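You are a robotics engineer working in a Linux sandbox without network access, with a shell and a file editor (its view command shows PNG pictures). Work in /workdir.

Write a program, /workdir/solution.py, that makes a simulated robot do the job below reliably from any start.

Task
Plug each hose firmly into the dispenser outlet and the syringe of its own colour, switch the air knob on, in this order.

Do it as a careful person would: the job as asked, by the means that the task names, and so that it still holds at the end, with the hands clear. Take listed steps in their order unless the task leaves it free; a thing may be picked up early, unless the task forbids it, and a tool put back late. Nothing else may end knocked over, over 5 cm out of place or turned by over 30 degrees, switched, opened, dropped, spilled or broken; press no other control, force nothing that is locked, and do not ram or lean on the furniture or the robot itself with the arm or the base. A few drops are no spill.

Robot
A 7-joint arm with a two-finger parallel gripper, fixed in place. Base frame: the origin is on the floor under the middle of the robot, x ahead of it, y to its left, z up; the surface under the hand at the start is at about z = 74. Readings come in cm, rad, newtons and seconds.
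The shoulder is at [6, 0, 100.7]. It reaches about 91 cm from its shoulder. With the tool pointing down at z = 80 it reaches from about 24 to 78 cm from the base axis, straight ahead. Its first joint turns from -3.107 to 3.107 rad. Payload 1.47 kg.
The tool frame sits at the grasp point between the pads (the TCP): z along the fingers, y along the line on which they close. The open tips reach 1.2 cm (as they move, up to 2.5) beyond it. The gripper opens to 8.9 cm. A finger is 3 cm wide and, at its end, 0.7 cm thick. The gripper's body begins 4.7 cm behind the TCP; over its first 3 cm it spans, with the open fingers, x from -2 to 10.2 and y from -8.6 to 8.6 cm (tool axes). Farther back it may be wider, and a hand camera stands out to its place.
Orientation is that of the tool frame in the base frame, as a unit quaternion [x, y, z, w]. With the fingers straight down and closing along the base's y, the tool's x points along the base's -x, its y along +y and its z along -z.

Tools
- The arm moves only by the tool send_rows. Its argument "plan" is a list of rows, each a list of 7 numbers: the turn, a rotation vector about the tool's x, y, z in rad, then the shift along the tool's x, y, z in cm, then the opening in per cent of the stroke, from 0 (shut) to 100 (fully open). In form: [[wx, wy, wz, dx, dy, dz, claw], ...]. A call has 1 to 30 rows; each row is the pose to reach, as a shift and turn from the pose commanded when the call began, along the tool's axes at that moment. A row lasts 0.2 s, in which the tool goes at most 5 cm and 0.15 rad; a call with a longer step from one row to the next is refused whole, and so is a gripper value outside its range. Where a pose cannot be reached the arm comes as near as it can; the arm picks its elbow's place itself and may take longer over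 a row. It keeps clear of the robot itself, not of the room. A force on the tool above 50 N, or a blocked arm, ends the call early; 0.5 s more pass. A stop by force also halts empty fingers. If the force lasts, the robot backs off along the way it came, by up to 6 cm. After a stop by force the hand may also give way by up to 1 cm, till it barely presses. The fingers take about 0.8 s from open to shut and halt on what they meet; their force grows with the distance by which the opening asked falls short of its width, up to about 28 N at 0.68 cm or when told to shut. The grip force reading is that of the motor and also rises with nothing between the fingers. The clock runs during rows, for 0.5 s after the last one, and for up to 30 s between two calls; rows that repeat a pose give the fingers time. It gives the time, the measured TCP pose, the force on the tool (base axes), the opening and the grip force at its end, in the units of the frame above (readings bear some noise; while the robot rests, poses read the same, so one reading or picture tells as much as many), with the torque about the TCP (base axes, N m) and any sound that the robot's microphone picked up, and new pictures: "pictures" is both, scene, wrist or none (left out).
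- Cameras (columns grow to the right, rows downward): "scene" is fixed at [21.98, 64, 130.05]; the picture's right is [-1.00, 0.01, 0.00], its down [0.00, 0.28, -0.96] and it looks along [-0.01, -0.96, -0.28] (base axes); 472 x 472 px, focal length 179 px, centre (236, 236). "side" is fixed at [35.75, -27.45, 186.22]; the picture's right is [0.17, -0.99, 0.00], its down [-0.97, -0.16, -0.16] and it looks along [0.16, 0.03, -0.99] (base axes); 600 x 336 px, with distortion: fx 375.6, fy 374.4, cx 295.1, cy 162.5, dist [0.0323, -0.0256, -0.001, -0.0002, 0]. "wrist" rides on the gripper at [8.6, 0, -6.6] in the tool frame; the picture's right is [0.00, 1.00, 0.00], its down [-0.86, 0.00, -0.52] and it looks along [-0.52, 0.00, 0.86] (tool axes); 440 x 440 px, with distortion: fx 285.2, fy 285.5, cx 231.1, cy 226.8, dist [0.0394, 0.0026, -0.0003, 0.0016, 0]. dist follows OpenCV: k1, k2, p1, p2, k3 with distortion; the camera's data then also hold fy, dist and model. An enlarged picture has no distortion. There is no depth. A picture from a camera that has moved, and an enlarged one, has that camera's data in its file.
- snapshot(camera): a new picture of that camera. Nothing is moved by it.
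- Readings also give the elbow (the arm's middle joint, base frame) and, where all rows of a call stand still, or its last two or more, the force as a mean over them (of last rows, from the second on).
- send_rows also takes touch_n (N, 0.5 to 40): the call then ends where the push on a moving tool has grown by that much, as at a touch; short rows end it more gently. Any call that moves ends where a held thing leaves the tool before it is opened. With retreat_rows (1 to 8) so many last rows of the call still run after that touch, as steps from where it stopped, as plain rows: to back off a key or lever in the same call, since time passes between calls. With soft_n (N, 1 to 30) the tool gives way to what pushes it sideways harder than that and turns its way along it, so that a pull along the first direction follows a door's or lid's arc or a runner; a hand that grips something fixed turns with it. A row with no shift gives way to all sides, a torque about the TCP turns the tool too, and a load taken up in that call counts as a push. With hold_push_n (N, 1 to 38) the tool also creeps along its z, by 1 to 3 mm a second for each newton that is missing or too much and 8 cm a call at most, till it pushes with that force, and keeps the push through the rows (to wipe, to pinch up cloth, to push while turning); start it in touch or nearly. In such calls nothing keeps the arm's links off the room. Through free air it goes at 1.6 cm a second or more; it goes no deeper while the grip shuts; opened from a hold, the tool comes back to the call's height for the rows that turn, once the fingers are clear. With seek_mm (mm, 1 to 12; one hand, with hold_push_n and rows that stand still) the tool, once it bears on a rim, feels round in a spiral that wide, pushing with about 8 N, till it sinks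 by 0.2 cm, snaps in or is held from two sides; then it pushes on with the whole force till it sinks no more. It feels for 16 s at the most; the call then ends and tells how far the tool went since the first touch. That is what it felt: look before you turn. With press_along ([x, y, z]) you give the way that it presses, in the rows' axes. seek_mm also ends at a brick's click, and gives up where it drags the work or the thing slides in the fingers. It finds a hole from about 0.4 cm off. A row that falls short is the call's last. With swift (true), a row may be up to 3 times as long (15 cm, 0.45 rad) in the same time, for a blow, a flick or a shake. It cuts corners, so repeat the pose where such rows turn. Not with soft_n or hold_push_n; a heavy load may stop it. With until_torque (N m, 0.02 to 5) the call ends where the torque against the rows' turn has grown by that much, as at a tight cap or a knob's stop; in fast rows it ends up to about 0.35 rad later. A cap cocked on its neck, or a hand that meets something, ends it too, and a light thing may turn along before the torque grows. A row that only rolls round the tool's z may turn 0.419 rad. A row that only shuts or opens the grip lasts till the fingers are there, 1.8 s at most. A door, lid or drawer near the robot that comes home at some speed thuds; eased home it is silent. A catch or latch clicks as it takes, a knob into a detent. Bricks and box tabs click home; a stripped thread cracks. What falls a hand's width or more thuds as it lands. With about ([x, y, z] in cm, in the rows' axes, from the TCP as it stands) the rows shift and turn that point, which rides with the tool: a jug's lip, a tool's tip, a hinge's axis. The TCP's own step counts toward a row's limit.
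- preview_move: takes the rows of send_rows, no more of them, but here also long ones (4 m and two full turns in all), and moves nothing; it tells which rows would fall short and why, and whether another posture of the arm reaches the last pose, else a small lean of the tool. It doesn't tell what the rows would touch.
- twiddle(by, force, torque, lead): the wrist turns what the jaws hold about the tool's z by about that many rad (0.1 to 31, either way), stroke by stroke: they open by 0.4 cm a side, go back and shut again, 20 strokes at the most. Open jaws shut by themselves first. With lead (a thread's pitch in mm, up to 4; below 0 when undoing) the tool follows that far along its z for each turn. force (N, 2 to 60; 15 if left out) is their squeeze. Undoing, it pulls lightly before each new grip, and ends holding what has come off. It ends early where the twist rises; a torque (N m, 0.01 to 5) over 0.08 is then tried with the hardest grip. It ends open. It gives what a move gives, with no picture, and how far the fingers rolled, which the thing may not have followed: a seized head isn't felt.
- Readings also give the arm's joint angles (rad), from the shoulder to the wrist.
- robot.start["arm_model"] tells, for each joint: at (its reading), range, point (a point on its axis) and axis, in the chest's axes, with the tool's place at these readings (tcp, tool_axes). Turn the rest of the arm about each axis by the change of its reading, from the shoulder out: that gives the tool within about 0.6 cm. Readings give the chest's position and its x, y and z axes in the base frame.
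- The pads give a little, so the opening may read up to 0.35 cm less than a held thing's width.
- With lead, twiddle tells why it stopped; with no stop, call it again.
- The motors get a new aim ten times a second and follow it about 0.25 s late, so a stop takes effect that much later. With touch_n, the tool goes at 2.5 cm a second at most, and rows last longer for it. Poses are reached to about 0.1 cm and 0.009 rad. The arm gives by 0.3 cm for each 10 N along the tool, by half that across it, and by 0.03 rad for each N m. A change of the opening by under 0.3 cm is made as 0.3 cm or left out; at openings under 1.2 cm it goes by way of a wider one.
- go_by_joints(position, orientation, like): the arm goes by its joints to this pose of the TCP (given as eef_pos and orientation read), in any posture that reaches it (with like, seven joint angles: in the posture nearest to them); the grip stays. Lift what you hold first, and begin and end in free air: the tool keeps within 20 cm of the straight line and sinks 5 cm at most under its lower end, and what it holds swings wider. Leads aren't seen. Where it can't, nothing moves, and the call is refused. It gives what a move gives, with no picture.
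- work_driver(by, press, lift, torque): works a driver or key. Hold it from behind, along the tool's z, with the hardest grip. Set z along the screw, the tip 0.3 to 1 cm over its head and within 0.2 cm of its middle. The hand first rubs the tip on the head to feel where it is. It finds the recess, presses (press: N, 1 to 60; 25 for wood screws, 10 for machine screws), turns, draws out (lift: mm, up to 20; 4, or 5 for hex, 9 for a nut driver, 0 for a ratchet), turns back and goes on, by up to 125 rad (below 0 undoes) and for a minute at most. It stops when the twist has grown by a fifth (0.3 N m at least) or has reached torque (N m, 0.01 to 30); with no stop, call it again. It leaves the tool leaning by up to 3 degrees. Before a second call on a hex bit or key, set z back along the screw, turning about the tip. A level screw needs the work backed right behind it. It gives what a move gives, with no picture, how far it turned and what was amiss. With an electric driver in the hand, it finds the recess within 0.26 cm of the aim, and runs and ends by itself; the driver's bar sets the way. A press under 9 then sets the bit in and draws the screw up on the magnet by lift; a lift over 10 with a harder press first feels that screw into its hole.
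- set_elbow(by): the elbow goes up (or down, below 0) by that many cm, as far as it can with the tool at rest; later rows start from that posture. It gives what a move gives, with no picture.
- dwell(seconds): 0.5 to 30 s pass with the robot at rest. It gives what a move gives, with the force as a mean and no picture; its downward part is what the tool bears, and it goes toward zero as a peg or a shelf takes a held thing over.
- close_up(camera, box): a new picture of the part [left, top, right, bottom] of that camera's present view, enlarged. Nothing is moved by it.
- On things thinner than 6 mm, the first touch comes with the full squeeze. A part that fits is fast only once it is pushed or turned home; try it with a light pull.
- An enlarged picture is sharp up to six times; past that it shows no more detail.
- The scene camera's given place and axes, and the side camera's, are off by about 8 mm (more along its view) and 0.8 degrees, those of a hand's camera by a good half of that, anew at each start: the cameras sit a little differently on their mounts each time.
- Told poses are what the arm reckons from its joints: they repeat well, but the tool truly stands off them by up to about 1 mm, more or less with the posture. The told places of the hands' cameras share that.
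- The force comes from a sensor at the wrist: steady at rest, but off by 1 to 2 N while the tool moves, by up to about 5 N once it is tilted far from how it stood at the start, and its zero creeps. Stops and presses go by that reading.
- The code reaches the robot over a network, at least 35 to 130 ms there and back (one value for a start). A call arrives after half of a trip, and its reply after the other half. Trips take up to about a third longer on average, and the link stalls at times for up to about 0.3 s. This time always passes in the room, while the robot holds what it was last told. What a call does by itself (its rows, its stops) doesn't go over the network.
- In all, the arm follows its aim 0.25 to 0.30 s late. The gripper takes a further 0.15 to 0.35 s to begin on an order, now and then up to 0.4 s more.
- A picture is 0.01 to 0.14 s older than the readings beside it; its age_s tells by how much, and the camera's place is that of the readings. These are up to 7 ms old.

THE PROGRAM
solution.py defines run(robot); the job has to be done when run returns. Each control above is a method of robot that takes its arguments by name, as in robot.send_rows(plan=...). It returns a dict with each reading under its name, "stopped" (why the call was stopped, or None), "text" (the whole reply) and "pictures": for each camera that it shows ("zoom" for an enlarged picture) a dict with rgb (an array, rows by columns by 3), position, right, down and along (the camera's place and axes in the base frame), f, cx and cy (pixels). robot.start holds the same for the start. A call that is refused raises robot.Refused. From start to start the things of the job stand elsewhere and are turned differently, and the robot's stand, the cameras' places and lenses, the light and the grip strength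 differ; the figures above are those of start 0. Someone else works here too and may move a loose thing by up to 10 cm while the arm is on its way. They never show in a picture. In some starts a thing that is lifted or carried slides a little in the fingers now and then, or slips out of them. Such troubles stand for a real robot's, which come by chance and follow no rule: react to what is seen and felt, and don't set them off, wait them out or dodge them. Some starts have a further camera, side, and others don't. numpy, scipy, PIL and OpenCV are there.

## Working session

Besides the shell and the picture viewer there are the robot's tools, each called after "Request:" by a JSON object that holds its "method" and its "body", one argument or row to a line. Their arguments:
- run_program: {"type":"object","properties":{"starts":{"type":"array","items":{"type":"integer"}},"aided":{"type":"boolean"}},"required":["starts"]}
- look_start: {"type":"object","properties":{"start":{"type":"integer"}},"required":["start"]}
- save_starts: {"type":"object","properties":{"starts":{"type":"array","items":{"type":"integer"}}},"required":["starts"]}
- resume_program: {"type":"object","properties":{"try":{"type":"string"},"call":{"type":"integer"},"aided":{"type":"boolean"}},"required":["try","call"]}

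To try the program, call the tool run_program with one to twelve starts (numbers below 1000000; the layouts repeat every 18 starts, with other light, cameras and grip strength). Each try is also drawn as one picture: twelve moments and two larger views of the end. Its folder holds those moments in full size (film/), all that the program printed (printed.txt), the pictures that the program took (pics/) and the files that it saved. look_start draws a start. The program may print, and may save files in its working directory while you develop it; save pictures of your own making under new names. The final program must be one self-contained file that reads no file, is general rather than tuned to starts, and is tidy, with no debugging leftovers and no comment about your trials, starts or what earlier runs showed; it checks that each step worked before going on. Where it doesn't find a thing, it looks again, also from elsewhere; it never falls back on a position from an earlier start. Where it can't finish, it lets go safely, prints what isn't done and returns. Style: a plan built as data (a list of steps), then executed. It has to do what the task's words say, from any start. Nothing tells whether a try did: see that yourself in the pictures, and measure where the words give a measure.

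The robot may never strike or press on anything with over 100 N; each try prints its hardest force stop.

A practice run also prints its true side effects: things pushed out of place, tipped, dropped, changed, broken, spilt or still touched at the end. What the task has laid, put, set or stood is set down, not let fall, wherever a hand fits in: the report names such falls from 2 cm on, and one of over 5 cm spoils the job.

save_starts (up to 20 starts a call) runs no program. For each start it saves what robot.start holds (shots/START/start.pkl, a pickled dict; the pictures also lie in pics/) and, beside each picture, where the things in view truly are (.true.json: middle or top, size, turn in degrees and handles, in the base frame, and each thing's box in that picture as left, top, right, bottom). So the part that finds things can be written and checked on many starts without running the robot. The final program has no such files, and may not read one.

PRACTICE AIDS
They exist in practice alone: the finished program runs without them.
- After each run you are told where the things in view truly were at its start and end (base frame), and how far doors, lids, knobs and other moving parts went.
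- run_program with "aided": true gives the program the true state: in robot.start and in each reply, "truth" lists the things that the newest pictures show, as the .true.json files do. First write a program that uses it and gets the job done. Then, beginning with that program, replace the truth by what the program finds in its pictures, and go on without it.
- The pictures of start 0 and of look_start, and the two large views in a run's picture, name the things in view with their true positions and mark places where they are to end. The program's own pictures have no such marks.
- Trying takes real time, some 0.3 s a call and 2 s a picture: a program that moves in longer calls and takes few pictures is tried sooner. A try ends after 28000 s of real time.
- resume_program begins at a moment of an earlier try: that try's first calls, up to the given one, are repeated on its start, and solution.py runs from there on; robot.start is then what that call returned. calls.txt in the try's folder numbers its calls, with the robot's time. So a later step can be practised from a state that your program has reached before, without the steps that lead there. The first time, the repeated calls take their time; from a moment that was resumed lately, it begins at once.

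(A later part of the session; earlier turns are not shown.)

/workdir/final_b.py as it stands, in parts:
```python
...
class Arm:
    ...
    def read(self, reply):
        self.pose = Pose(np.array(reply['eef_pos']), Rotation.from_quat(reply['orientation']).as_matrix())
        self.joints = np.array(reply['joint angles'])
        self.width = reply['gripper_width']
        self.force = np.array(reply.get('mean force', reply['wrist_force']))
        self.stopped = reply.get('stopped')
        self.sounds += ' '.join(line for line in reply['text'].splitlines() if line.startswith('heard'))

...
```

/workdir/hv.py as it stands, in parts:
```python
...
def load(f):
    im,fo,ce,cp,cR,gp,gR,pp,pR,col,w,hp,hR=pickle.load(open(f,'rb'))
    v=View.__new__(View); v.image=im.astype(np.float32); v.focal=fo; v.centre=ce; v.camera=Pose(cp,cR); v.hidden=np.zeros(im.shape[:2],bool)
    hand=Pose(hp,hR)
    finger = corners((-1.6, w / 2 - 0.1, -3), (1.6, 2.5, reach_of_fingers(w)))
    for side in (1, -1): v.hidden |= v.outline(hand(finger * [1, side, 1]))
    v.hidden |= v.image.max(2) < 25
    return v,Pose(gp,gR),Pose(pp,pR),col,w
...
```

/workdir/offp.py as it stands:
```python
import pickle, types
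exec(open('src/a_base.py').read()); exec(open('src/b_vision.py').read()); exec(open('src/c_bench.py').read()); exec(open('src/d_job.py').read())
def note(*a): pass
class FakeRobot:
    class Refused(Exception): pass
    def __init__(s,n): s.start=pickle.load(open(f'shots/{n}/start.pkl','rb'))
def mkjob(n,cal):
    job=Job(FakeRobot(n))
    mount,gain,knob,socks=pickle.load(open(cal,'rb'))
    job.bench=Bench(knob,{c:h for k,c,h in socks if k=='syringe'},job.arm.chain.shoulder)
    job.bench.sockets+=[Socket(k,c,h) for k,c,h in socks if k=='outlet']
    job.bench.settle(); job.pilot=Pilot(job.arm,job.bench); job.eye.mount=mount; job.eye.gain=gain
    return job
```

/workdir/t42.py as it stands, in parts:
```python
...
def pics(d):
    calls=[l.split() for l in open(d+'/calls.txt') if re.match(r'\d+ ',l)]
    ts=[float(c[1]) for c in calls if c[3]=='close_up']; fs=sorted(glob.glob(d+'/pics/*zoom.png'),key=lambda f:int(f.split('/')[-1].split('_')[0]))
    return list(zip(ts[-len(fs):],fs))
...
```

Request:
{"method": "run_program", "body": {
  "starts": [164,156,193,140,213,124,125,126,129,130,131,132]
}}

```text
start 164: the program ran to its end; ended at 885 s after 534 calls; force stops 1, the hardest at 50 N; side effects: none; picture: runs/063_start164/film.png
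truly, at the start (base frame, cm): yellow hose middle [36.8, 18.2, 74.3]; yellow hose plug middle [18.4, 33.9, 74.7], turned 50.0 degrees; yellow hose plug middle [55.2, 2.5, 74.7], turned -130.0 degrees; green hose middle [50.4, 21.4, 74.4]; green hose plug middle [37.7, 41.8, 74.7], turned 31.0 degrees; green hose plug middle [63.4, 1.1, 74.7], turned -151.0 degrees; red hose middle [39.7, 26.6, 74.4]; red hose plug middle [20.2, 39.4, 74.7], turned 56.0 degrees; red hose plug middle [59.5, 14.4, 74.7], turned -117.0 degrees; air knob middle [46.5, 44.9, 84.2], turned to 0.0 degrees (shut 0.0, open 90.0)
truly, at the end (base frame, cm): yellow hose middle [52.2, 24.8, 83.8]; yellow hose plug middle [44.0, 39.0, 78.5], turned -44.0 degrees; yellow hose plug middle [67.2, 17.7, 89.7], turned 97.0 degrees; green hose middle [49.4, 25.8, 81.1]; green hose plug middle [48.1, 34.9, 78.5], turned -24.0 degrees; green hose plug middle [58.0, 26.9, 89.7], turned 86.0 degrees; red hose middle [49.0, 29.6, 83.3]; red hose plug middle [39.9, 43.1, 78.5], turned 137.0 degrees; red hose plug middle [62.5, 22.2, 89.8], turned -81.0 degrees; air knob middle [46.5, 44.9, 84.2], turned to 90.0 degrees (shut 0.0, open 90.0)
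truly, parts that move: air knob turns from 0 (shut) to 90 (open) degrees: 0 at the start, 0 to 90 on the way, 90 at the end

start 156: the program ran to its end; ended at 665 s after 394 calls; force stops 0; side effects: none; picture: runs/063_start156/film.png
truly, at the start (base frame, cm): yellow hose middle [32.2, 25.5, 74.3]; yellow hose plug middle [14.8, 42.4, 74.7], turned 46.0 degrees; yellow hose plug middle [49.6, 8.7, 74.7], turned -134.0 degrees; green hose middle [33.6, 36.5, 74.3]; green hose plug middle [15.1, 52.1, 74.7], turned 50.0 degrees; green hose plug middle [52.0, 20.6, 74.7], turned -133.0 degrees; red hose middle [43.2, 35.3, 74.3]; red hose plug middle [28.8, 54.8, 74.7], turned 37.0 degrees; red hose plug middle [58.3, 16.1, 74.7], turned -144.0 degrees; air knob middle [39.4, 52.0, 84.2], turned to 0.0 degrees (shut 0.0, open 90.0)
truly, at the end (base frame, cm): yellow hose middle [45.3, 31.9, 83.7]; yellow hose plug middle [36.9, 46.0, 78.5], turned -47.0 degrees; yellow hose plug middle [60.1, 24.7, 89.7], turned 86.0 degrees; green hose middle [42.7, 33.4, 81.9]; green hose plug middle [41.0, 42.0, 78.5], turned -43.0 degrees; green hose plug middle [50.9, 34.0, 89.7], turned 87.0 degrees; red hose middle [41.1, 36.3, 83.3]; red hose plug middle [32.8, 50.2, 78.5], turned -44.0 degrees; red hose plug middle [55.5, 29.3, 89.7], turned 85.0 degrees; air knob middle [39.4, 52.0, 84.2], turned to 90.0 degrees (shut 0.0, open 90.0)
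truly, parts that move: air knob turns from 0 (shut) to 90 (open) degrees: 0 at the start, 0 to 90 on the way, 90 at the end

start 193: the program ran to its end; ended at 691 s after 431 calls; force stops 0; side effects: none; picture: runs/063_start193/film.png
truly, at the start (base frame, cm): yellow hose middle [49.8, 14.4, 74.4]; yellow hose plug middle [29.0, 26.5, 74.7], turned 59.0 degrees; yellow hose plug middle [70.5, 2.0, 74.7], turned -125.0 degrees; green hose middle [38.1, 29.6, 74.5]; green hose plug middle [24.8, 49.5, 74.7], turned 35.0 degrees; green hose plug middle [52.0, 9.8, 74.7], turned -149.0 degrees; red hose middle [46.3, 20.5, 74.3]; red hose plug middle [31.8, 39.9, 74.7], turned 37.0 degrees; red hose plug middle [60.6, 1.0, 74.7], turned -144.0 degrees; air knob middle [46.5, 44.9, 84.2], turned to 0.0 degrees (shut 0.0, open 90.0)
truly, at the end (base frame, cm): yellow hose middle [52.8, 24.6, 83.6]; yellow hose plug middle [44.0, 39.0, 78.5], turned -44.0 degrees; yellow hose plug middle [67.1, 17.7, 89.7], turned 87.0 degrees; green hose middle [48.8, 26.9, 81.8]; green hose plug middle [48.1, 34.9, 78.5], turned -44.0 degrees; green hose plug middle [58.0, 26.9, 89.7], turned 85.0 degrees; red hose middle [48.9, 29.8, 83.3]; red hose plug middle [39.9, 43.1, 78.5], turned -44.0 degrees; red hose plug middle [62.6, 22.3, 89.7], turned 85.0 degrees; air knob middle [46.5, 44.9, 84.2], turned to 90.0 degrees (shut 0.0, open 90.0)
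truly, parts that move: air knob turns from 0 (shut) to 90 (open) degrees: 0 at the start, 0 to 90 on the way, 90 at the end

start 140: the program ran to its end; ended at 660 s after 369 calls; force stops 0; side effects: none; picture: runs/063_start140/film.png
truly, at the start (base frame, cm): yellow hose middle [36.3, 14.2, 74.4]; yellow hose plug middle [19.0, 30.9, 74.7], turned 49.0 degrees; yellow hose plug middle [53.3, -3.0, 74.7], turned -135.0 degrees; green hose middle [31.9, 20.9, 74.3]; green hose plug middle [13.1, 35.8, 74.7], turned 51.0 degrees; green hose plug middle [50.8, 6.0, 74.7], turned -131.0 degrees; red hose middle [47.6, 13.5, 74.3]; red hose plug middle [34.8, 34.0, 74.7], turned 32.0 degrees; red hose plug middle [60.5, -7.0, 74.7], turned -148.0 degrees; air knob middle [46.5, 37.8, 84.2], turned to 0.0 degrees (shut 0.0, open 90.0)
truly, at the end (base frame, cm): yellow hose middle [52.5, 18.0, 83.9]; yellow hose plug middle [44.0, 31.9, 78.5], turned -47.0 degrees; yellow hose plug middle [67.2, 10.6, 89.7], turned 86.0 degrees; green hose middle [49.3, 18.2, 81.3]; green hose plug middle [48.1, 27.9, 78.5], turned -45.0 degrees; green hose plug middle [58.0, 19.8, 89.7], turned 85.0 degrees; red hose middle [48.9, 22.7, 83.2]; red hose plug middle [39.9, 36.1, 78.5], turned -45.0 degrees; red hose plug middle [62.6, 15.2, 89.7], turned 86.0 degrees; air knob middle [46.5, 37.8, 84.2], turned to 90.0 degrees (shut 0.0, open 90.0)
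truly, parts that move: air knob turns from 0 (shut) to 90 (open) degrees: 0 at the start, 0 to 90 on the way, 90 at the end

start 213: the program ran to its end; ended at 716 s after 402 calls; force stops 0; side effects: none; picture: runs/063_start213/film.png
truly, at the start (base frame, cm): yellow hose middle [31.6, 15.8, 74.3]; yellow hose plug middle [14.4, 32.8, 74.7], turned 45.0 degrees; yellow hose plug middle [48.8, -1.2, 74.7], turned -135.0 degrees; green hose middle [42.0, 24.5, 74.4]; green hose plug middle [30.9, 45.4, 74.7], turned 35.0 degrees; green hose plug middle [53.8, 4.1, 74.7], turned -144.0 degrees; red hose middle [48.2, 20.8, 74.3]; red hose plug middle [29.9, 36.0, 74.7], turned 48.0 degrees; red hose plug middle [67.0, 6.1, 74.7], turned -131.0 degrees; air knob middle [39.4, 44.9, 84.2], turned to 0.0 degrees (shut 0.0, open 90.0)
truly, at the end (base frame, cm): yellow hose middle [46.0, 24.7, 83.7]; yellow hose plug middle [36.9, 39.0, 78.5], turned -44.0 degrees; yellow hose plug middle [60.1, 17.7, 89.7], turned 87.0 degrees; green hose middle [41.7, 27.0, 81.1]; green hose plug middle [41.0, 34.9, 78.5], turned -45.0 degrees; green hose plug middle [50.9, 26.9, 89.7], turned 85.0 degrees; red hose middle [41.7, 29.7, 83.2]; red hose plug middle [32.8, 43.1, 78.5], turned -43.0 degrees; red hose plug middle [55.5, 22.3, 89.7], turned 98.0 degrees; air knob middle [39.4, 44.9, 84.2], turned to 90.0 degrees (shut 0.0, open 90.0)
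truly, parts that move: air knob turns from 0 (shut) to 90 (open) degrees: 0 at the start, 0 to 90 on the way, 90 at the end

start 124: the program ran to its end; ended at 561 s after 355 calls; force stops 0; side effects: none; picture: runs/063_start124/film.png
truly, at the start (base frame, cm): yellow hose middle [48.0, 7.9, 74.3]; yellow hose plug middle [32.0, 26.0, 74.7], turned 42.0 degrees; yellow hose plug middle [64.1, -10.2, 74.7], turned -138.0 degrees; green hose middle [56.3, 8.7, 74.3]; green hose plug middle [41.1, 27.5, 74.7], turned 42.0 degrees; green hose plug middle [73.3, -8.8, 74.7], turned -138.0 degrees; red hose middle [45.2, 22.3, 74.3]; red hose plug middle [27.3, 38.5, 74.7], turned 48.0 degrees; red hose plug middle [63.1, 6.0, 74.7], turned -132.0 degrees; air knob middle [53.5, 37.8, 84.2], turned to 0.0 degrees (shut 0.0, open 90.0)
truly, at the end (base frame, cm): yellow hose middle [60.0, 17.6, 84.0]; yellow hose plug middle [51.1, 31.9, 78.5], turned -44.0 degrees; yellow hose plug middle [74.3, 10.6, 89.7], turned 87.0 degrees; green hose middle [56.1, 18.6, 81.3]; green hose plug middle [55.2, 27.9, 78.5], turned -44.0 degrees; green hose plug middle [65.0, 19.8, 89.7], turned 85.0 degrees; red hose middle [55.2, 22.0, 83.1]; red hose plug middle [47.0, 36.1, 78.5], turned -44.0 degrees; red hose plug middle [69.6, 15.2, 89.7], turned 85.0 degrees; air knob middle [53.5, 37.8, 84.2], turned to 90.0 degrees (shut 0.0, open 90.0)
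truly, parts that move: air knob turns from 0 (shut) to 90 (open) degrees: 0 at the start, 0 to 90 on the way, 90 at the end

start 125: the program ran to its end; ended at 782 s after 458 calls; force stops 0; side effects: none; picture: runs/063_start125/film.png
truly, at the start (base frame, cm): yellow hose middle [28.6, 29.3, 74.3]; yellow hose plug middle [13.6, 48.3, 74.7], turned 38.0 degrees; yellow hose plug middle [43.6, 10.2, 74.7], turned -142.0 degrees; green hose middle [48.7, 30.5, 74.5]; green hose plug middle [31.7, 47.7, 74.7], turned 48.0 degrees; green hose plug middle [67.7, 15.3, 74.7], turned -132.0 degrees; red hose middle [42.6, 32.2, 74.3]; red hose plug middle [24.4, 48.2, 74.7], turned 49.0 degrees; red hose plug middle [60.8, 16.2, 74.7], turned -131.0 degrees; air knob middle [42.9, 48.4, 84.2], turned to 0.0 degrees (shut 0.0, open 90.0)
truly, at the end (base frame, cm): yellow hose middle [49.0, 27.9, 84.3]; yellow hose plug middle [40.5, 42.6, 78.5], turned -45.0 degrees; yellow hose plug middle [63.7, 21.2, 89.7], turned 89.0 degrees; green hose middle [45.9, 28.6, 82.4]; green hose plug middle [44.6, 38.5, 78.5], turned -44.0 degrees; green hose plug middle [54.4, 30.4, 89.7], turned 75.0 degrees; red hose middle [45.9, 32.6, 83.1]; red hose plug middle [36.4, 46.7, 78.5], turned -44.0 degrees; red hose plug middle [59.0, 25.8, 89.7], turned 87.0 degrees; air knob middle [42.9, 48.4, 84.2], turned to 90.0 degrees (shut 0.0, open 90.0)
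truly, parts that move: air knob turns from 0 (shut) to 90 (open) degrees: 0 at the start, 0 to 90 on the way, 90 at the end

start 126: the program ran to its end; ended at 718 s after 408 calls; force stops 0; side effects: none; picture: runs/063_start126/film.png
truly, at the start (base frame, cm): yellow hose middle [44.5, -17.7, 74.3]; yellow hose plug middle [45.4, 6.5, 74.7], turned -2.0 degrees; yellow hose plug middle [43.7, -41.9, 74.7], turned 178.0 degrees; green hose middle [57.1, -34.7, 74.3]; green hose plug middle [53.9, -10.6, 74.7], turned 8.0 degrees; green hose plug middle [60.4, -58.6, 74.7], turned -172.0 degrees; red hose middle [51.7, -13.8, 74.3]; red hose plug middle [50.0, 10.3, 74.7], turned 4.0 degrees; red hose plug middle [53.3, -38.0, 74.7], turned -176.0 degrees; air knob middle [69.6, -11.1, 84.2], turned to 0.0 degrees (shut 0.0, open 90.0)
truly, at the end (base frame, cm): yellow hose middle [59.8, -29.3, 84.0]; yellow hose plug middle [63.7, -13.5, 78.5], turned -89.0 degrees; yellow hose plug middle [65.0, -45.0, 89.7], turned 41.0 degrees; green hose middle [59.0, -27.6, 81.9]; green hose plug middle [63.7, -19.3, 78.5], turned -89.0 degrees; green hose plug middle [65.0, -31.9, 89.7], turned 42.0 degrees; red hose middle [59.6, -23.4, 83.2]; red hose plug middle [63.7, -7.7, 78.5], turned -89.0 degrees; red hose plug middle [65.0, -38.5, 89.7], turned 41.0 degrees; air knob middle [69.6, -11.1, 84.2], turned to 90.0 degrees (shut 0.0, open 90.0)
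truly, parts that move: air knob turns from 0 (shut) to 90 (open) degrees: 0 at the start, 0 to 90 on the way, 90 at the end

start 129: the program ran to its end; ended at 564 s after 353 calls; force stops 0; side effects: none; picture: runs/063_start129/film.png
truly, at the start (base frame, cm): yellow hose middle [44.1, -32.9, 74.3]; yellow hose plug middle [41.5, -8.9, 74.7], turned 6.0 degrees; yellow hose plug middle [46.8, -57.0, 74.7], turned -174.0 degrees; green hose middle [50.7, -18.9, 74.3]; green hose plug middle [54.5, 5.0, 74.7], turned -10.0 degrees; green hose plug middle [46.4, -42.7, 74.7], turned 165.0 degrees; red hose middle [56.5, -29.7, 74.3]; red hose plug middle [57.7, -5.6, 74.7], turned -3.0 degrees; red hose plug middle [55.3, -54.0, 74.7], turned 177.0 degrees; air knob middle [69.6, -11.1, 84.2], turned to 0.0 degrees (shut 0.0, open 90.0); green bangle middle [47.0, 20.4, 74.4], turned 143.0 degrees; wide blue bangle middle [55.7, 20.4, 74.7], turned 124.0 degrees; yellow bangle middle [47.0, 29.2, 74.4], turned 112.0 degrees; white bangle middle [55.7, 29.2, 74.4], turned 113.0 degrees
truly, at the end (base frame, cm): yellow hose middle [59.7, -29.4, 83.8]; yellow hose plug middle [63.7, -13.5, 78.5], turned -89.0 degrees; yellow hose plug middle [65.0, -45.0, 89.7], turned 41.0 degrees; green hose middle [57.9, -27.1, 82.2]; green hose plug middle [63.7, -19.3, 78.5], turned -89.0 degrees; green hose plug middle [65.0, -31.9, 89.7], turned 42.0 degrees; red hose middle [60.7, -23.5, 83.3]; red hose plug middle [63.7, -7.7, 78.5], turned -90.0 degrees; red hose plug middle [64.9, -38.5, 89.7], turned 40.0 degrees; air knob middle [69.6, -11.1, 84.2], turned to 90.0 degrees (shut 0.0, open 90.0)
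truly, parts that move: air knob turns from 0 (shut) to 90 (open) degrees: 0 at the start, 0 to 90 on the way, 90 at the end

start 130: the program ran to its end; ended at 602 s after 352 calls; force stops 0; side effects: none; picture: runs/063_start130/film.png
truly, at the start (base frame, cm): yellow hose middle [41.4, 20.2, 74.3]; yellow hose plug middle [21.9, 34.6, 74.7], turned 54.0 degrees; yellow hose plug middle [60.9, 5.9, 74.7], turned -126.0 degrees; green hose middle [58.1, 14.2, 74.4]; green hose plug middle [38.3, 28.1, 74.7], turned 49.0 degrees; green hose plug middle [78.2, 0.9, 74.7], turned -126.0 degrees; red hose middle [54.5, 16.4, 74.4]; red hose plug middle [39.1, 34.4, 74.7], turned 43.0 degrees; red hose plug middle [70.8, -1.1, 74.7], turned -138.0 degrees; air knob middle [50.0, 41.4, 84.2], turned to 0.0 degrees (shut 0.0, open 90.0)
truly, at the end (base frame, cm): yellow hose middle [55.9, 21.4, 83.7]; yellow hose plug middle [47.5, 35.5, 78.5], turned -44.0 degrees; yellow hose plug middle [70.7, 14.1, 89.7], turned 85.0 degrees; green hose middle [53.1, 22.5, 81.3]; green hose plug middle [51.6, 31.4, 78.5], turned -43.0 degrees; green hose plug middle [61.5, 23.3, 89.7], turned 86.0 degrees; red hose middle [52.3, 26.3, 83.8]; red hose plug middle [43.4, 39.6, 78.5], turned -44.0 degrees; red hose plug middle [66.1, 18.7, 89.7], turned 86.0 degrees; air knob middle [50.0, 41.4, 84.2], turned to 90.0 degrees (shut 0.0, open 90.0)
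truly, parts that move: air knob turns from 0 (shut) to 90 (open) degrees: 0 at the start, 0 to 90 on the way, 90 at the end

start 131: the program ran to its end; ended at 610 s after 361 calls; force stops 0; side effects: none; picture: runs/063_start131/film.png
truly, at the start (base frame, cm): yellow hose middle [55.0, 7.3, 74.3]; yellow hose plug middle [36.8, 23.2, 74.7], turned 52.0 degrees; yellow hose plug middle [74.9, -6.8, 74.7], turned -128.0 degrees; green hose middle [62.3, 9.8, 74.4]; green hose plug middle [42.3, 23.7, 74.7], turned 49.0 degrees; green hose plug middle [82.5, -3.6, 74.7], turned -124.0 degrees; red hose middle [47.9, 25.4, 74.3]; red hose plug middle [34.2, 45.1, 74.7], turned 33.0 degrees; red hose plug middle [60.8, 5.6, 74.7], turned -142.0 degrees; air knob middle [53.5, 37.8, 84.2], turned to 0.0 degrees (shut 0.0, open 90.0)
truly, at the end (base frame, cm): yellow hose middle [59.4, 17.7, 83.3]; yellow hose plug middle [51.1, 32.0, 78.5], turned -44.0 degrees; yellow hose plug middle [74.2, 10.6, 89.7], turned 84.0 degrees; green hose middle [57.0, 18.8, 81.2]; green hose plug middle [55.1, 27.8, 78.5], turned -46.0 degrees; green hose plug middle [65.0, 19.8, 89.7], turned 85.0 degrees; red hose middle [56.2, 22.0, 83.3]; red hose plug middle [47.0, 36.1, 78.5], turned -44.0 degrees; red hose plug middle [69.6, 15.3, 89.7], turned 86.0 degrees; air knob middle [53.5, 37.8, 84.2], turned to 90.0 degrees (shut 0.0, open 90.0)
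truly, parts that move: air knob turns from 0 (shut) to 90 (open) degrees: 0 at the start, 0 to 90 on the way, 90 at the end

start 132: the program ran to its end; ended at 729 s after 432 calls; force stops 0; side effects: none; picture: runs/063_start132/film.png
truly, at the start (base frame, cm): yellow hose middle [57.6, 11.4, 74.4]; yellow hose plug middle [38.5, 26.0, 74.8], turned 49.0 degrees; yellow hose plug middle [76.8, -3.1, 74.7], turned -128.0 degrees; green hose middle [50.5, 19.5, 74.4]; green hose plug middle [32.9, 35.7, 74.7], turned 47.0 degrees; green hose plug middle [68.5, 4.0, 74.7], turned -125.0 degrees; red hose middle [62.7, 21.6, 74.3]; red hose plug middle [43.9, 36.7, 74.7], turned 54.0 degrees; red hose plug middle [83.2, 8.3, 74.7], turned -126.0 degrees; air knob middle [53.5, 44.9, 84.2], turned to 0.0 degrees (shut 0.0, open 90.0)
truly, at the end (base frame, cm): yellow hose middle [60.3, 24.8, 83.5]; yellow hose plug middle [51.1, 39.0, 78.5], turned -44.0 degrees; yellow hose plug middle [74.2, 17.7, 89.7], turned 84.0 degrees; green hose middle [56.1, 25.7, 81.1]; green hose plug middle [55.1, 34.9, 78.5], turned -44.0 degrees; green hose plug middle [65.0, 26.9, 89.7], turned 87.0 degrees; red hose middle [55.8, 29.7, 83.1]; red hose plug middle [47.0, 43.1, 78.5], turned -44.0 degrees; red hose plug middle [69.7, 22.3, 89.7], turned 87.0 degrees; air knob middle [53.5, 44.9, 84.2], turned to 90.0 degrees (shut 0.0, open 90.0)
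truly, parts that move: air knob turns from 0 (shut) to 90 (open) degrees: 0 at the start, 0 to 90 on the way, 90 at the end
```

```bash
cd /workdir && md5sum solution.py final_b.py && for d in runs/063_*; do echo "$d: $(cat $d/printed.txt | tr '\n' ' ')"; done; grep -E "free|shift|MISHAP|FAILED|mishap|draw out|width|down" runs/062_start146/log.txt | cut -c1-130 | sed -n 75,130p; ls runs/063_start164/film
```

```text
54b63951fe55f940b45bbad179441c69  solution.py
54b63951fe55f940b45bbad179441c69  final_b.py
runs/063_start124: 
runs/063_start125: 
runs/063_start126: 
runs/063_start129: 
runs/063_start130: 
runs/063_start131: 
runs/063_start132: 
runs/063_start140: 
runs/063_start156: 
runs/063_start164: 
runs/063_start193: 
runs/063_start213: 
   down [-0.02 -0.07  0.04] [-0.4 -0.2  1. ]
   width 0.24
   draw out haul [-30.02  -7.48  74.23]
   draw out haul [-30.29  -7.2   74.23]
   shift [-26.74  -5.69  74.22] 7 25 0.45 0.1 [10.04 22.    0.  ] 5
   down [-0.01 -0.03  0.01] [-1.5 -1.   2.5]
   width 0.27
   draw out haul [-30.33  -5.96  74.23]
   shift [-27.03  -5.2   74.23] -171 12 0.45 0.1 [10.33 22.    0.  ] 5
   down [0.05 0.04 0.03] [-0.6 -0.1 -0.3]
   width 0.27
   draw out haul [-30.26  -5.38  74.23]
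   shift [-27.17  -4.57  74.23] -2 0 0.45 0.1 [10.48 22.    0.  ] 5
   down [0.03 0.01 0.05] [-0.4 -0.2  0.3]
   width 0.24
   draw out haul [-30.06  -2.47  74.23]
   shift [-25.91  -3.13  74.22] 159 0 0.45 0.1 [ 9.22 22.    0.  ] 5
   down [ 0.07 -0.03  0.03] [-0.7 -0.3 -0.1]
   width 0.27
   draw out haul [-30.65  -1.85  74.23]
   shift [-27.59  -1.54  74.22] 174 0 0.45 0.1 [10.9 22.   0. ] 5
   down [-0.04 -0.02  0.04] [ 0.2  0.  -0.1]
   width 0.24
   draw out haul [-30.14  -0.62  74.23]
   shift [-26.94  -0.8   74.22] 166 0 0.45 0.1 [10.24 22.    0.  ] 5
   down [0.02 0.06 0.02] [-0.5 -0.3  0. ]
   width 0.24
   draw out haul [-30.56  -0.17  74.23]
   shift [-27.37   0.23  74.22] 175 0 0.45 0.1 [10.68 22.    0.  ] 5
   down [ 0.   -0.01  0.03] [-0.4 -0.1  0. ]
   width 0.27
   draw out haul [-30.12   1.11  74.23]
   shift [-26.22  -0.03  74.22] 163 0 0.45 0.1 [ 9.53 22.    0.  ] 5
   down [0.1  0.1  0.06] [-0.3 -0.1 -0.1]
   width 0.27
   draw out haul [-29.31   0.43  74.23]
   shift [-25.33  -0.74  74.22] 157 0 0.45 0.1 [ 8.63 22.    0.  ] 5
   down [0.07 0.03 0.05] [-0.8  0.   0.1]
   width 0.32
   draw out haul [-29.47   0.19  74.23]
   shift [-26.49  -0.67  74.22] -14 0 0.45 0.1 [ 9.8 22.   0. ] 5
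   down [0.02 0.02 0.04] [-0.7  0.1  1. ]
   width 0.0
   mishap Mishap('the fingers did not get a clean hold')
   draw out haul [-29.42   0.17  74.23]
   shift [-26.28  -0.73  74.22] -15 0 0.45 0.1 [ 9.59 22.    0.  ] 5
   down [ 0.01 -0.04  0.05] [-0.4  0.2  0.5]
   width 0.0
   mishap Mishap('the fingers did not get a clean hold')
   draw out haul [-29.34   0.16  74.23]
   shift [-26.38  -0.72  74.22] 165 12 0.45 0.1 [ 9.68 22.    0.  ] 5
   down [-0.07  0.    0.03] [-0.5 -0.2  0.6]
   width 0.24
   draw out haul [-30.02  -0.37  74.23]
   shift [-26.12  -1.52  74.22] 166 0 0.45 0.1 [ 9.42 22.    0.  ] 5
   down [0.05 0.06 0.04] [-0.7  0.5 -0.1]
00_0s.png
01_39s.png
02_78s.png
03_101s.png
04_148s.png
05_210s.png
06_292s.png
07_404s.png
08_557s.png
09_653s.png
10_765s.png
11_885s.png
```

View /workdir/runs/063_start164/film.png

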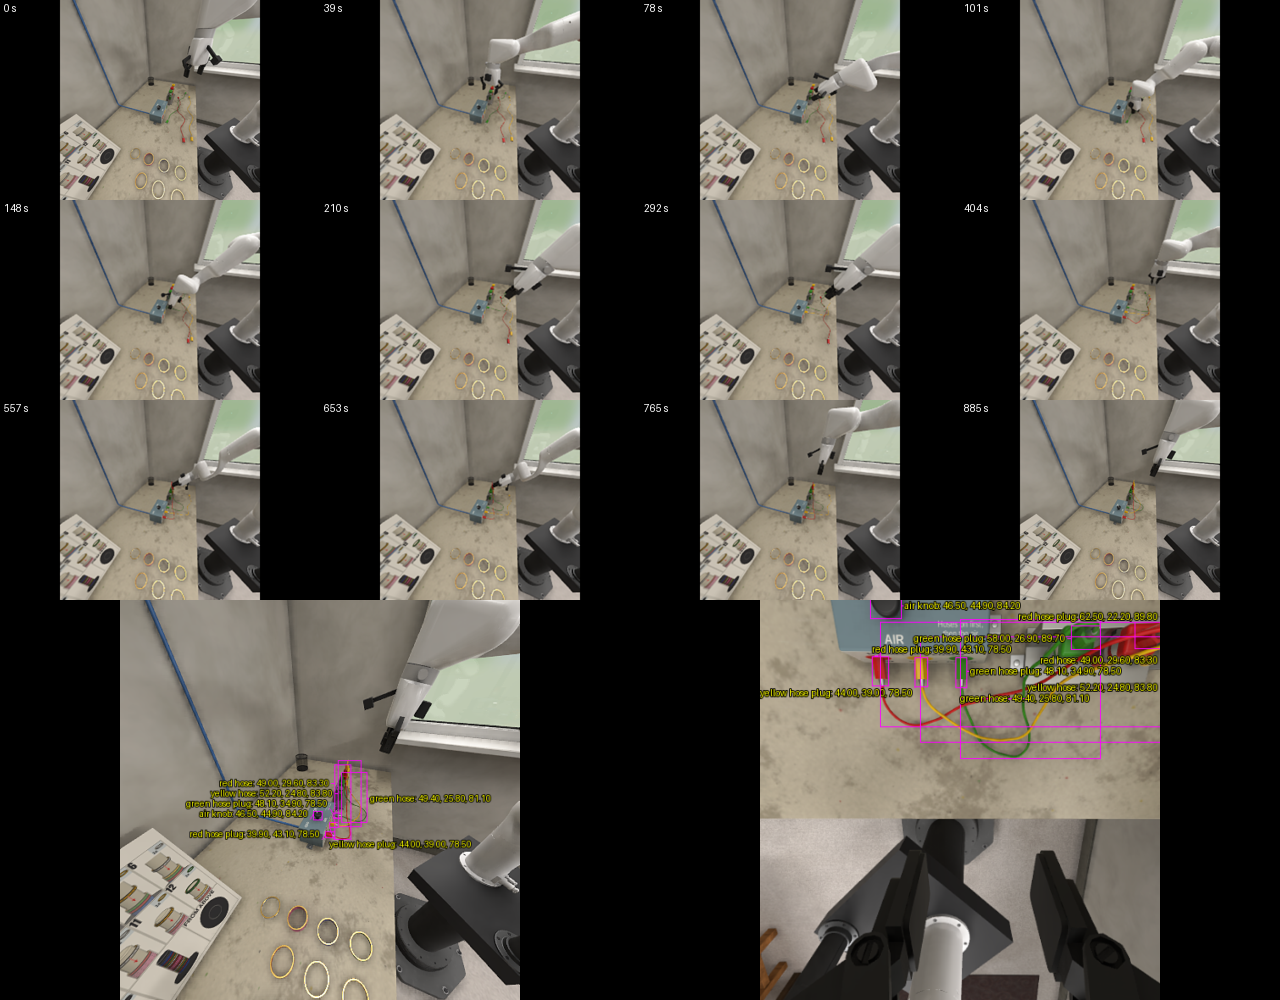

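```bash
cd /workdir && cat > t74.py <<'E'
exec(open('t42.py').read().split("if __name__")[0])
import subprocess
fs=[]
for d in sorted(glob.glob('runs/063_*')):
    P=pics(d)
    last=[f for t,f in P][-8:]
    fs+=last
    print(d,len(P),[f.split('/')[-1][:3] for f in last])
W=200
im=Image.new('RGB',(8*W,12*W))
for i,f in enumerate(fs): im.paste(Image.open(f).convert('RGB').resize((W,W)),((i%8)*W,(i//8)*W))
im.save('m.png')
# views of the held plug
from PIL import ImageDraw
rows=[]
for d in sorted(glob.glob('runs/063_*')):
    row=[]
    for t,f in pics(d):
        a=np.array(Image.open(f).convert('RGB')); j=json.load(open(f[:-4]+'.json'))
        low=a[int(len(a)*0.7):]
        if j['f']>700 and (low.max(2)<60).mean()>0.35: row.append((t,f))
    rows.append((d,row)); print(d,len(row))
W=110; n=max(len(r) for _,r in rows)
im=Image.new('RGB',(n*W,12*W))
for k,(d,row) in enumerate(rows):
    for i,(t,f) in enumerate(row):
        a=Image.open(f).convert('RGB').resize((W,W)); ImageDraw.Draw(a).text((2,2),f'{d[-3:]} {t:.0f}',fill=(255,0,255)); im.paste(a,(i*W,k*W))
im.save('m2.png')
E
python t74.py
```

```text
runs/063_start124 69 ['365', '367', '369', '372', '376', '380', '385', '398']
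runs/063_start125 79 ['471', '473', '475', '479', '483', '487', '491', '505']
runs/063_start126 81 ['421', '423', '425', '428', '433', '437', '441', '455']
runs/063_start129 70 ['362', '365', '367', '370', '374', '378', '382', '396']
runs/063_start130 75 ['361', '363', '365', '368', '373', '377', '381', '395']
runs/063_start131 73 ['372', '374', '376', '379', '383', '387', '392', '405']
runs/063_start132 88 ['445', '447', '449', '452', '456', '461', '465', '478']
runs/063_start140 76 ['376', '378', '381', '384', '388', '392', '396', '410']
runs/063_start156 76 ['405', '407', '409', '412', '416', '420', '425', '438']
runs/063_start164 94 ['553', '555', '557', '560', '564', '569', '573', '586']
runs/063_start193 81 ['445', '447', '449', '452', '456', '460', '464', '478']
runs/063_start213 77 ['413', '415', '417', '420', '424', '429', '433', '446']
runs/063_start124 13
runs/063_start125 12
runs/063_start126 14
runs/063_start129 12
runs/063_start130 12
runs/063_start131 12
runs/063_start132 12
runs/063_start140 15
runs/063_start156 12
runs/063_start164 21
runs/063_start193 13
runs/063_start213 12
```

View /workdir/m.png

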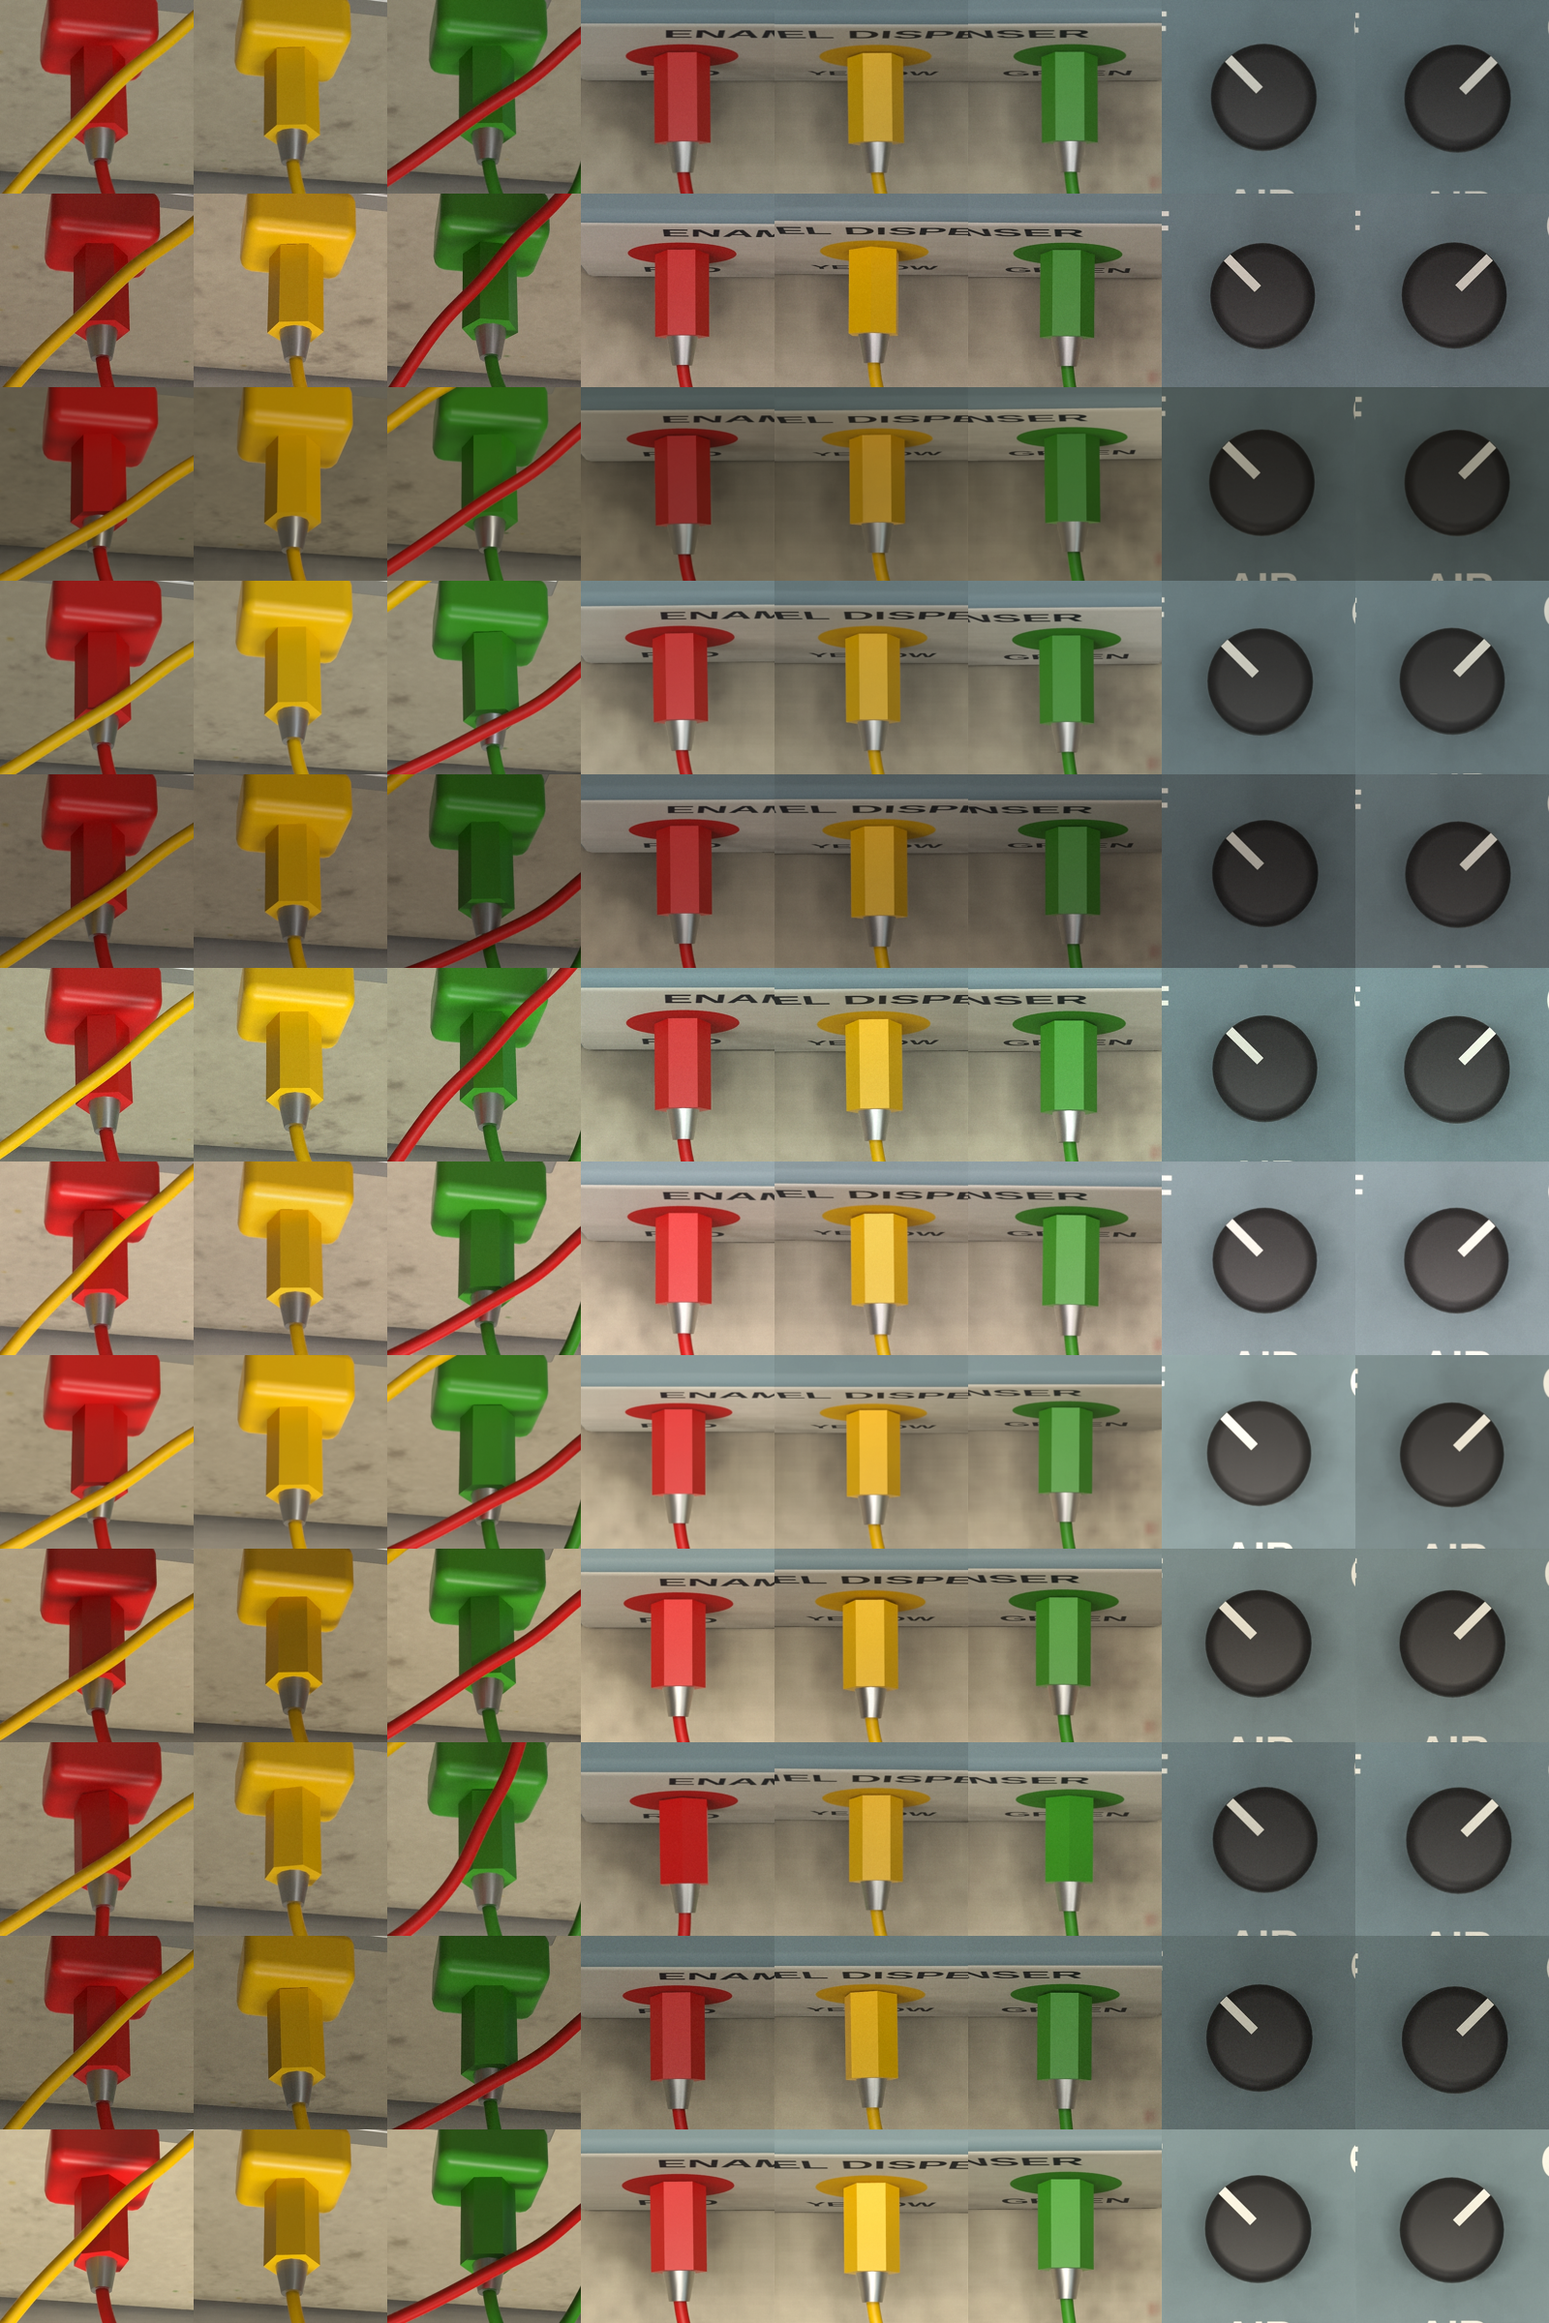

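View /workdir/m2.png

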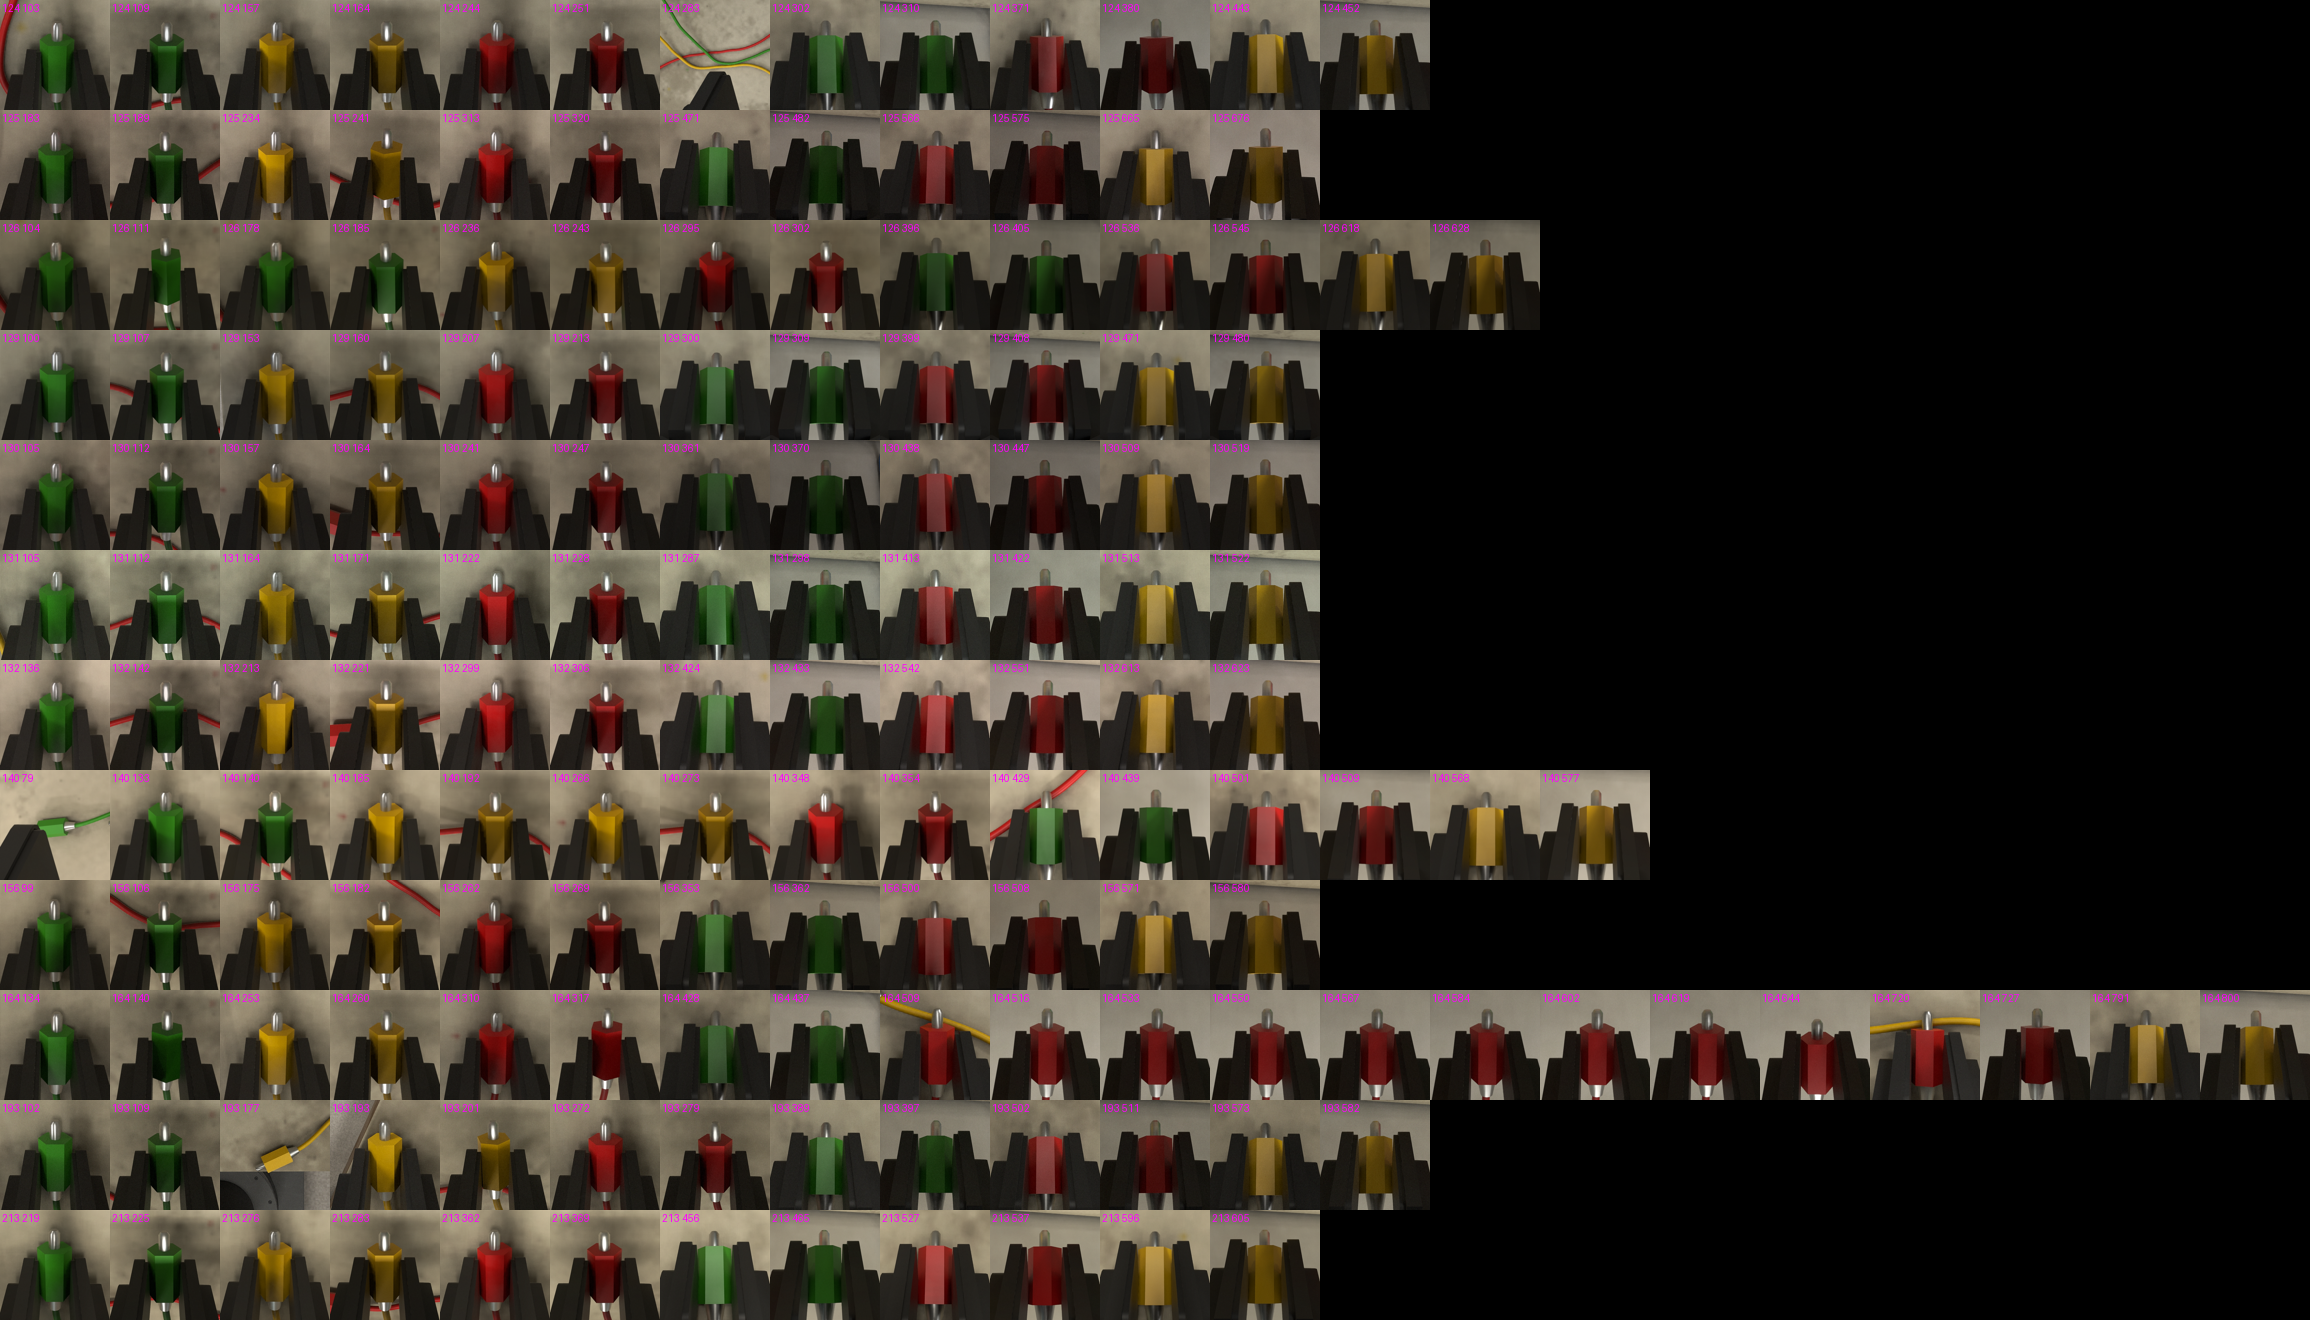

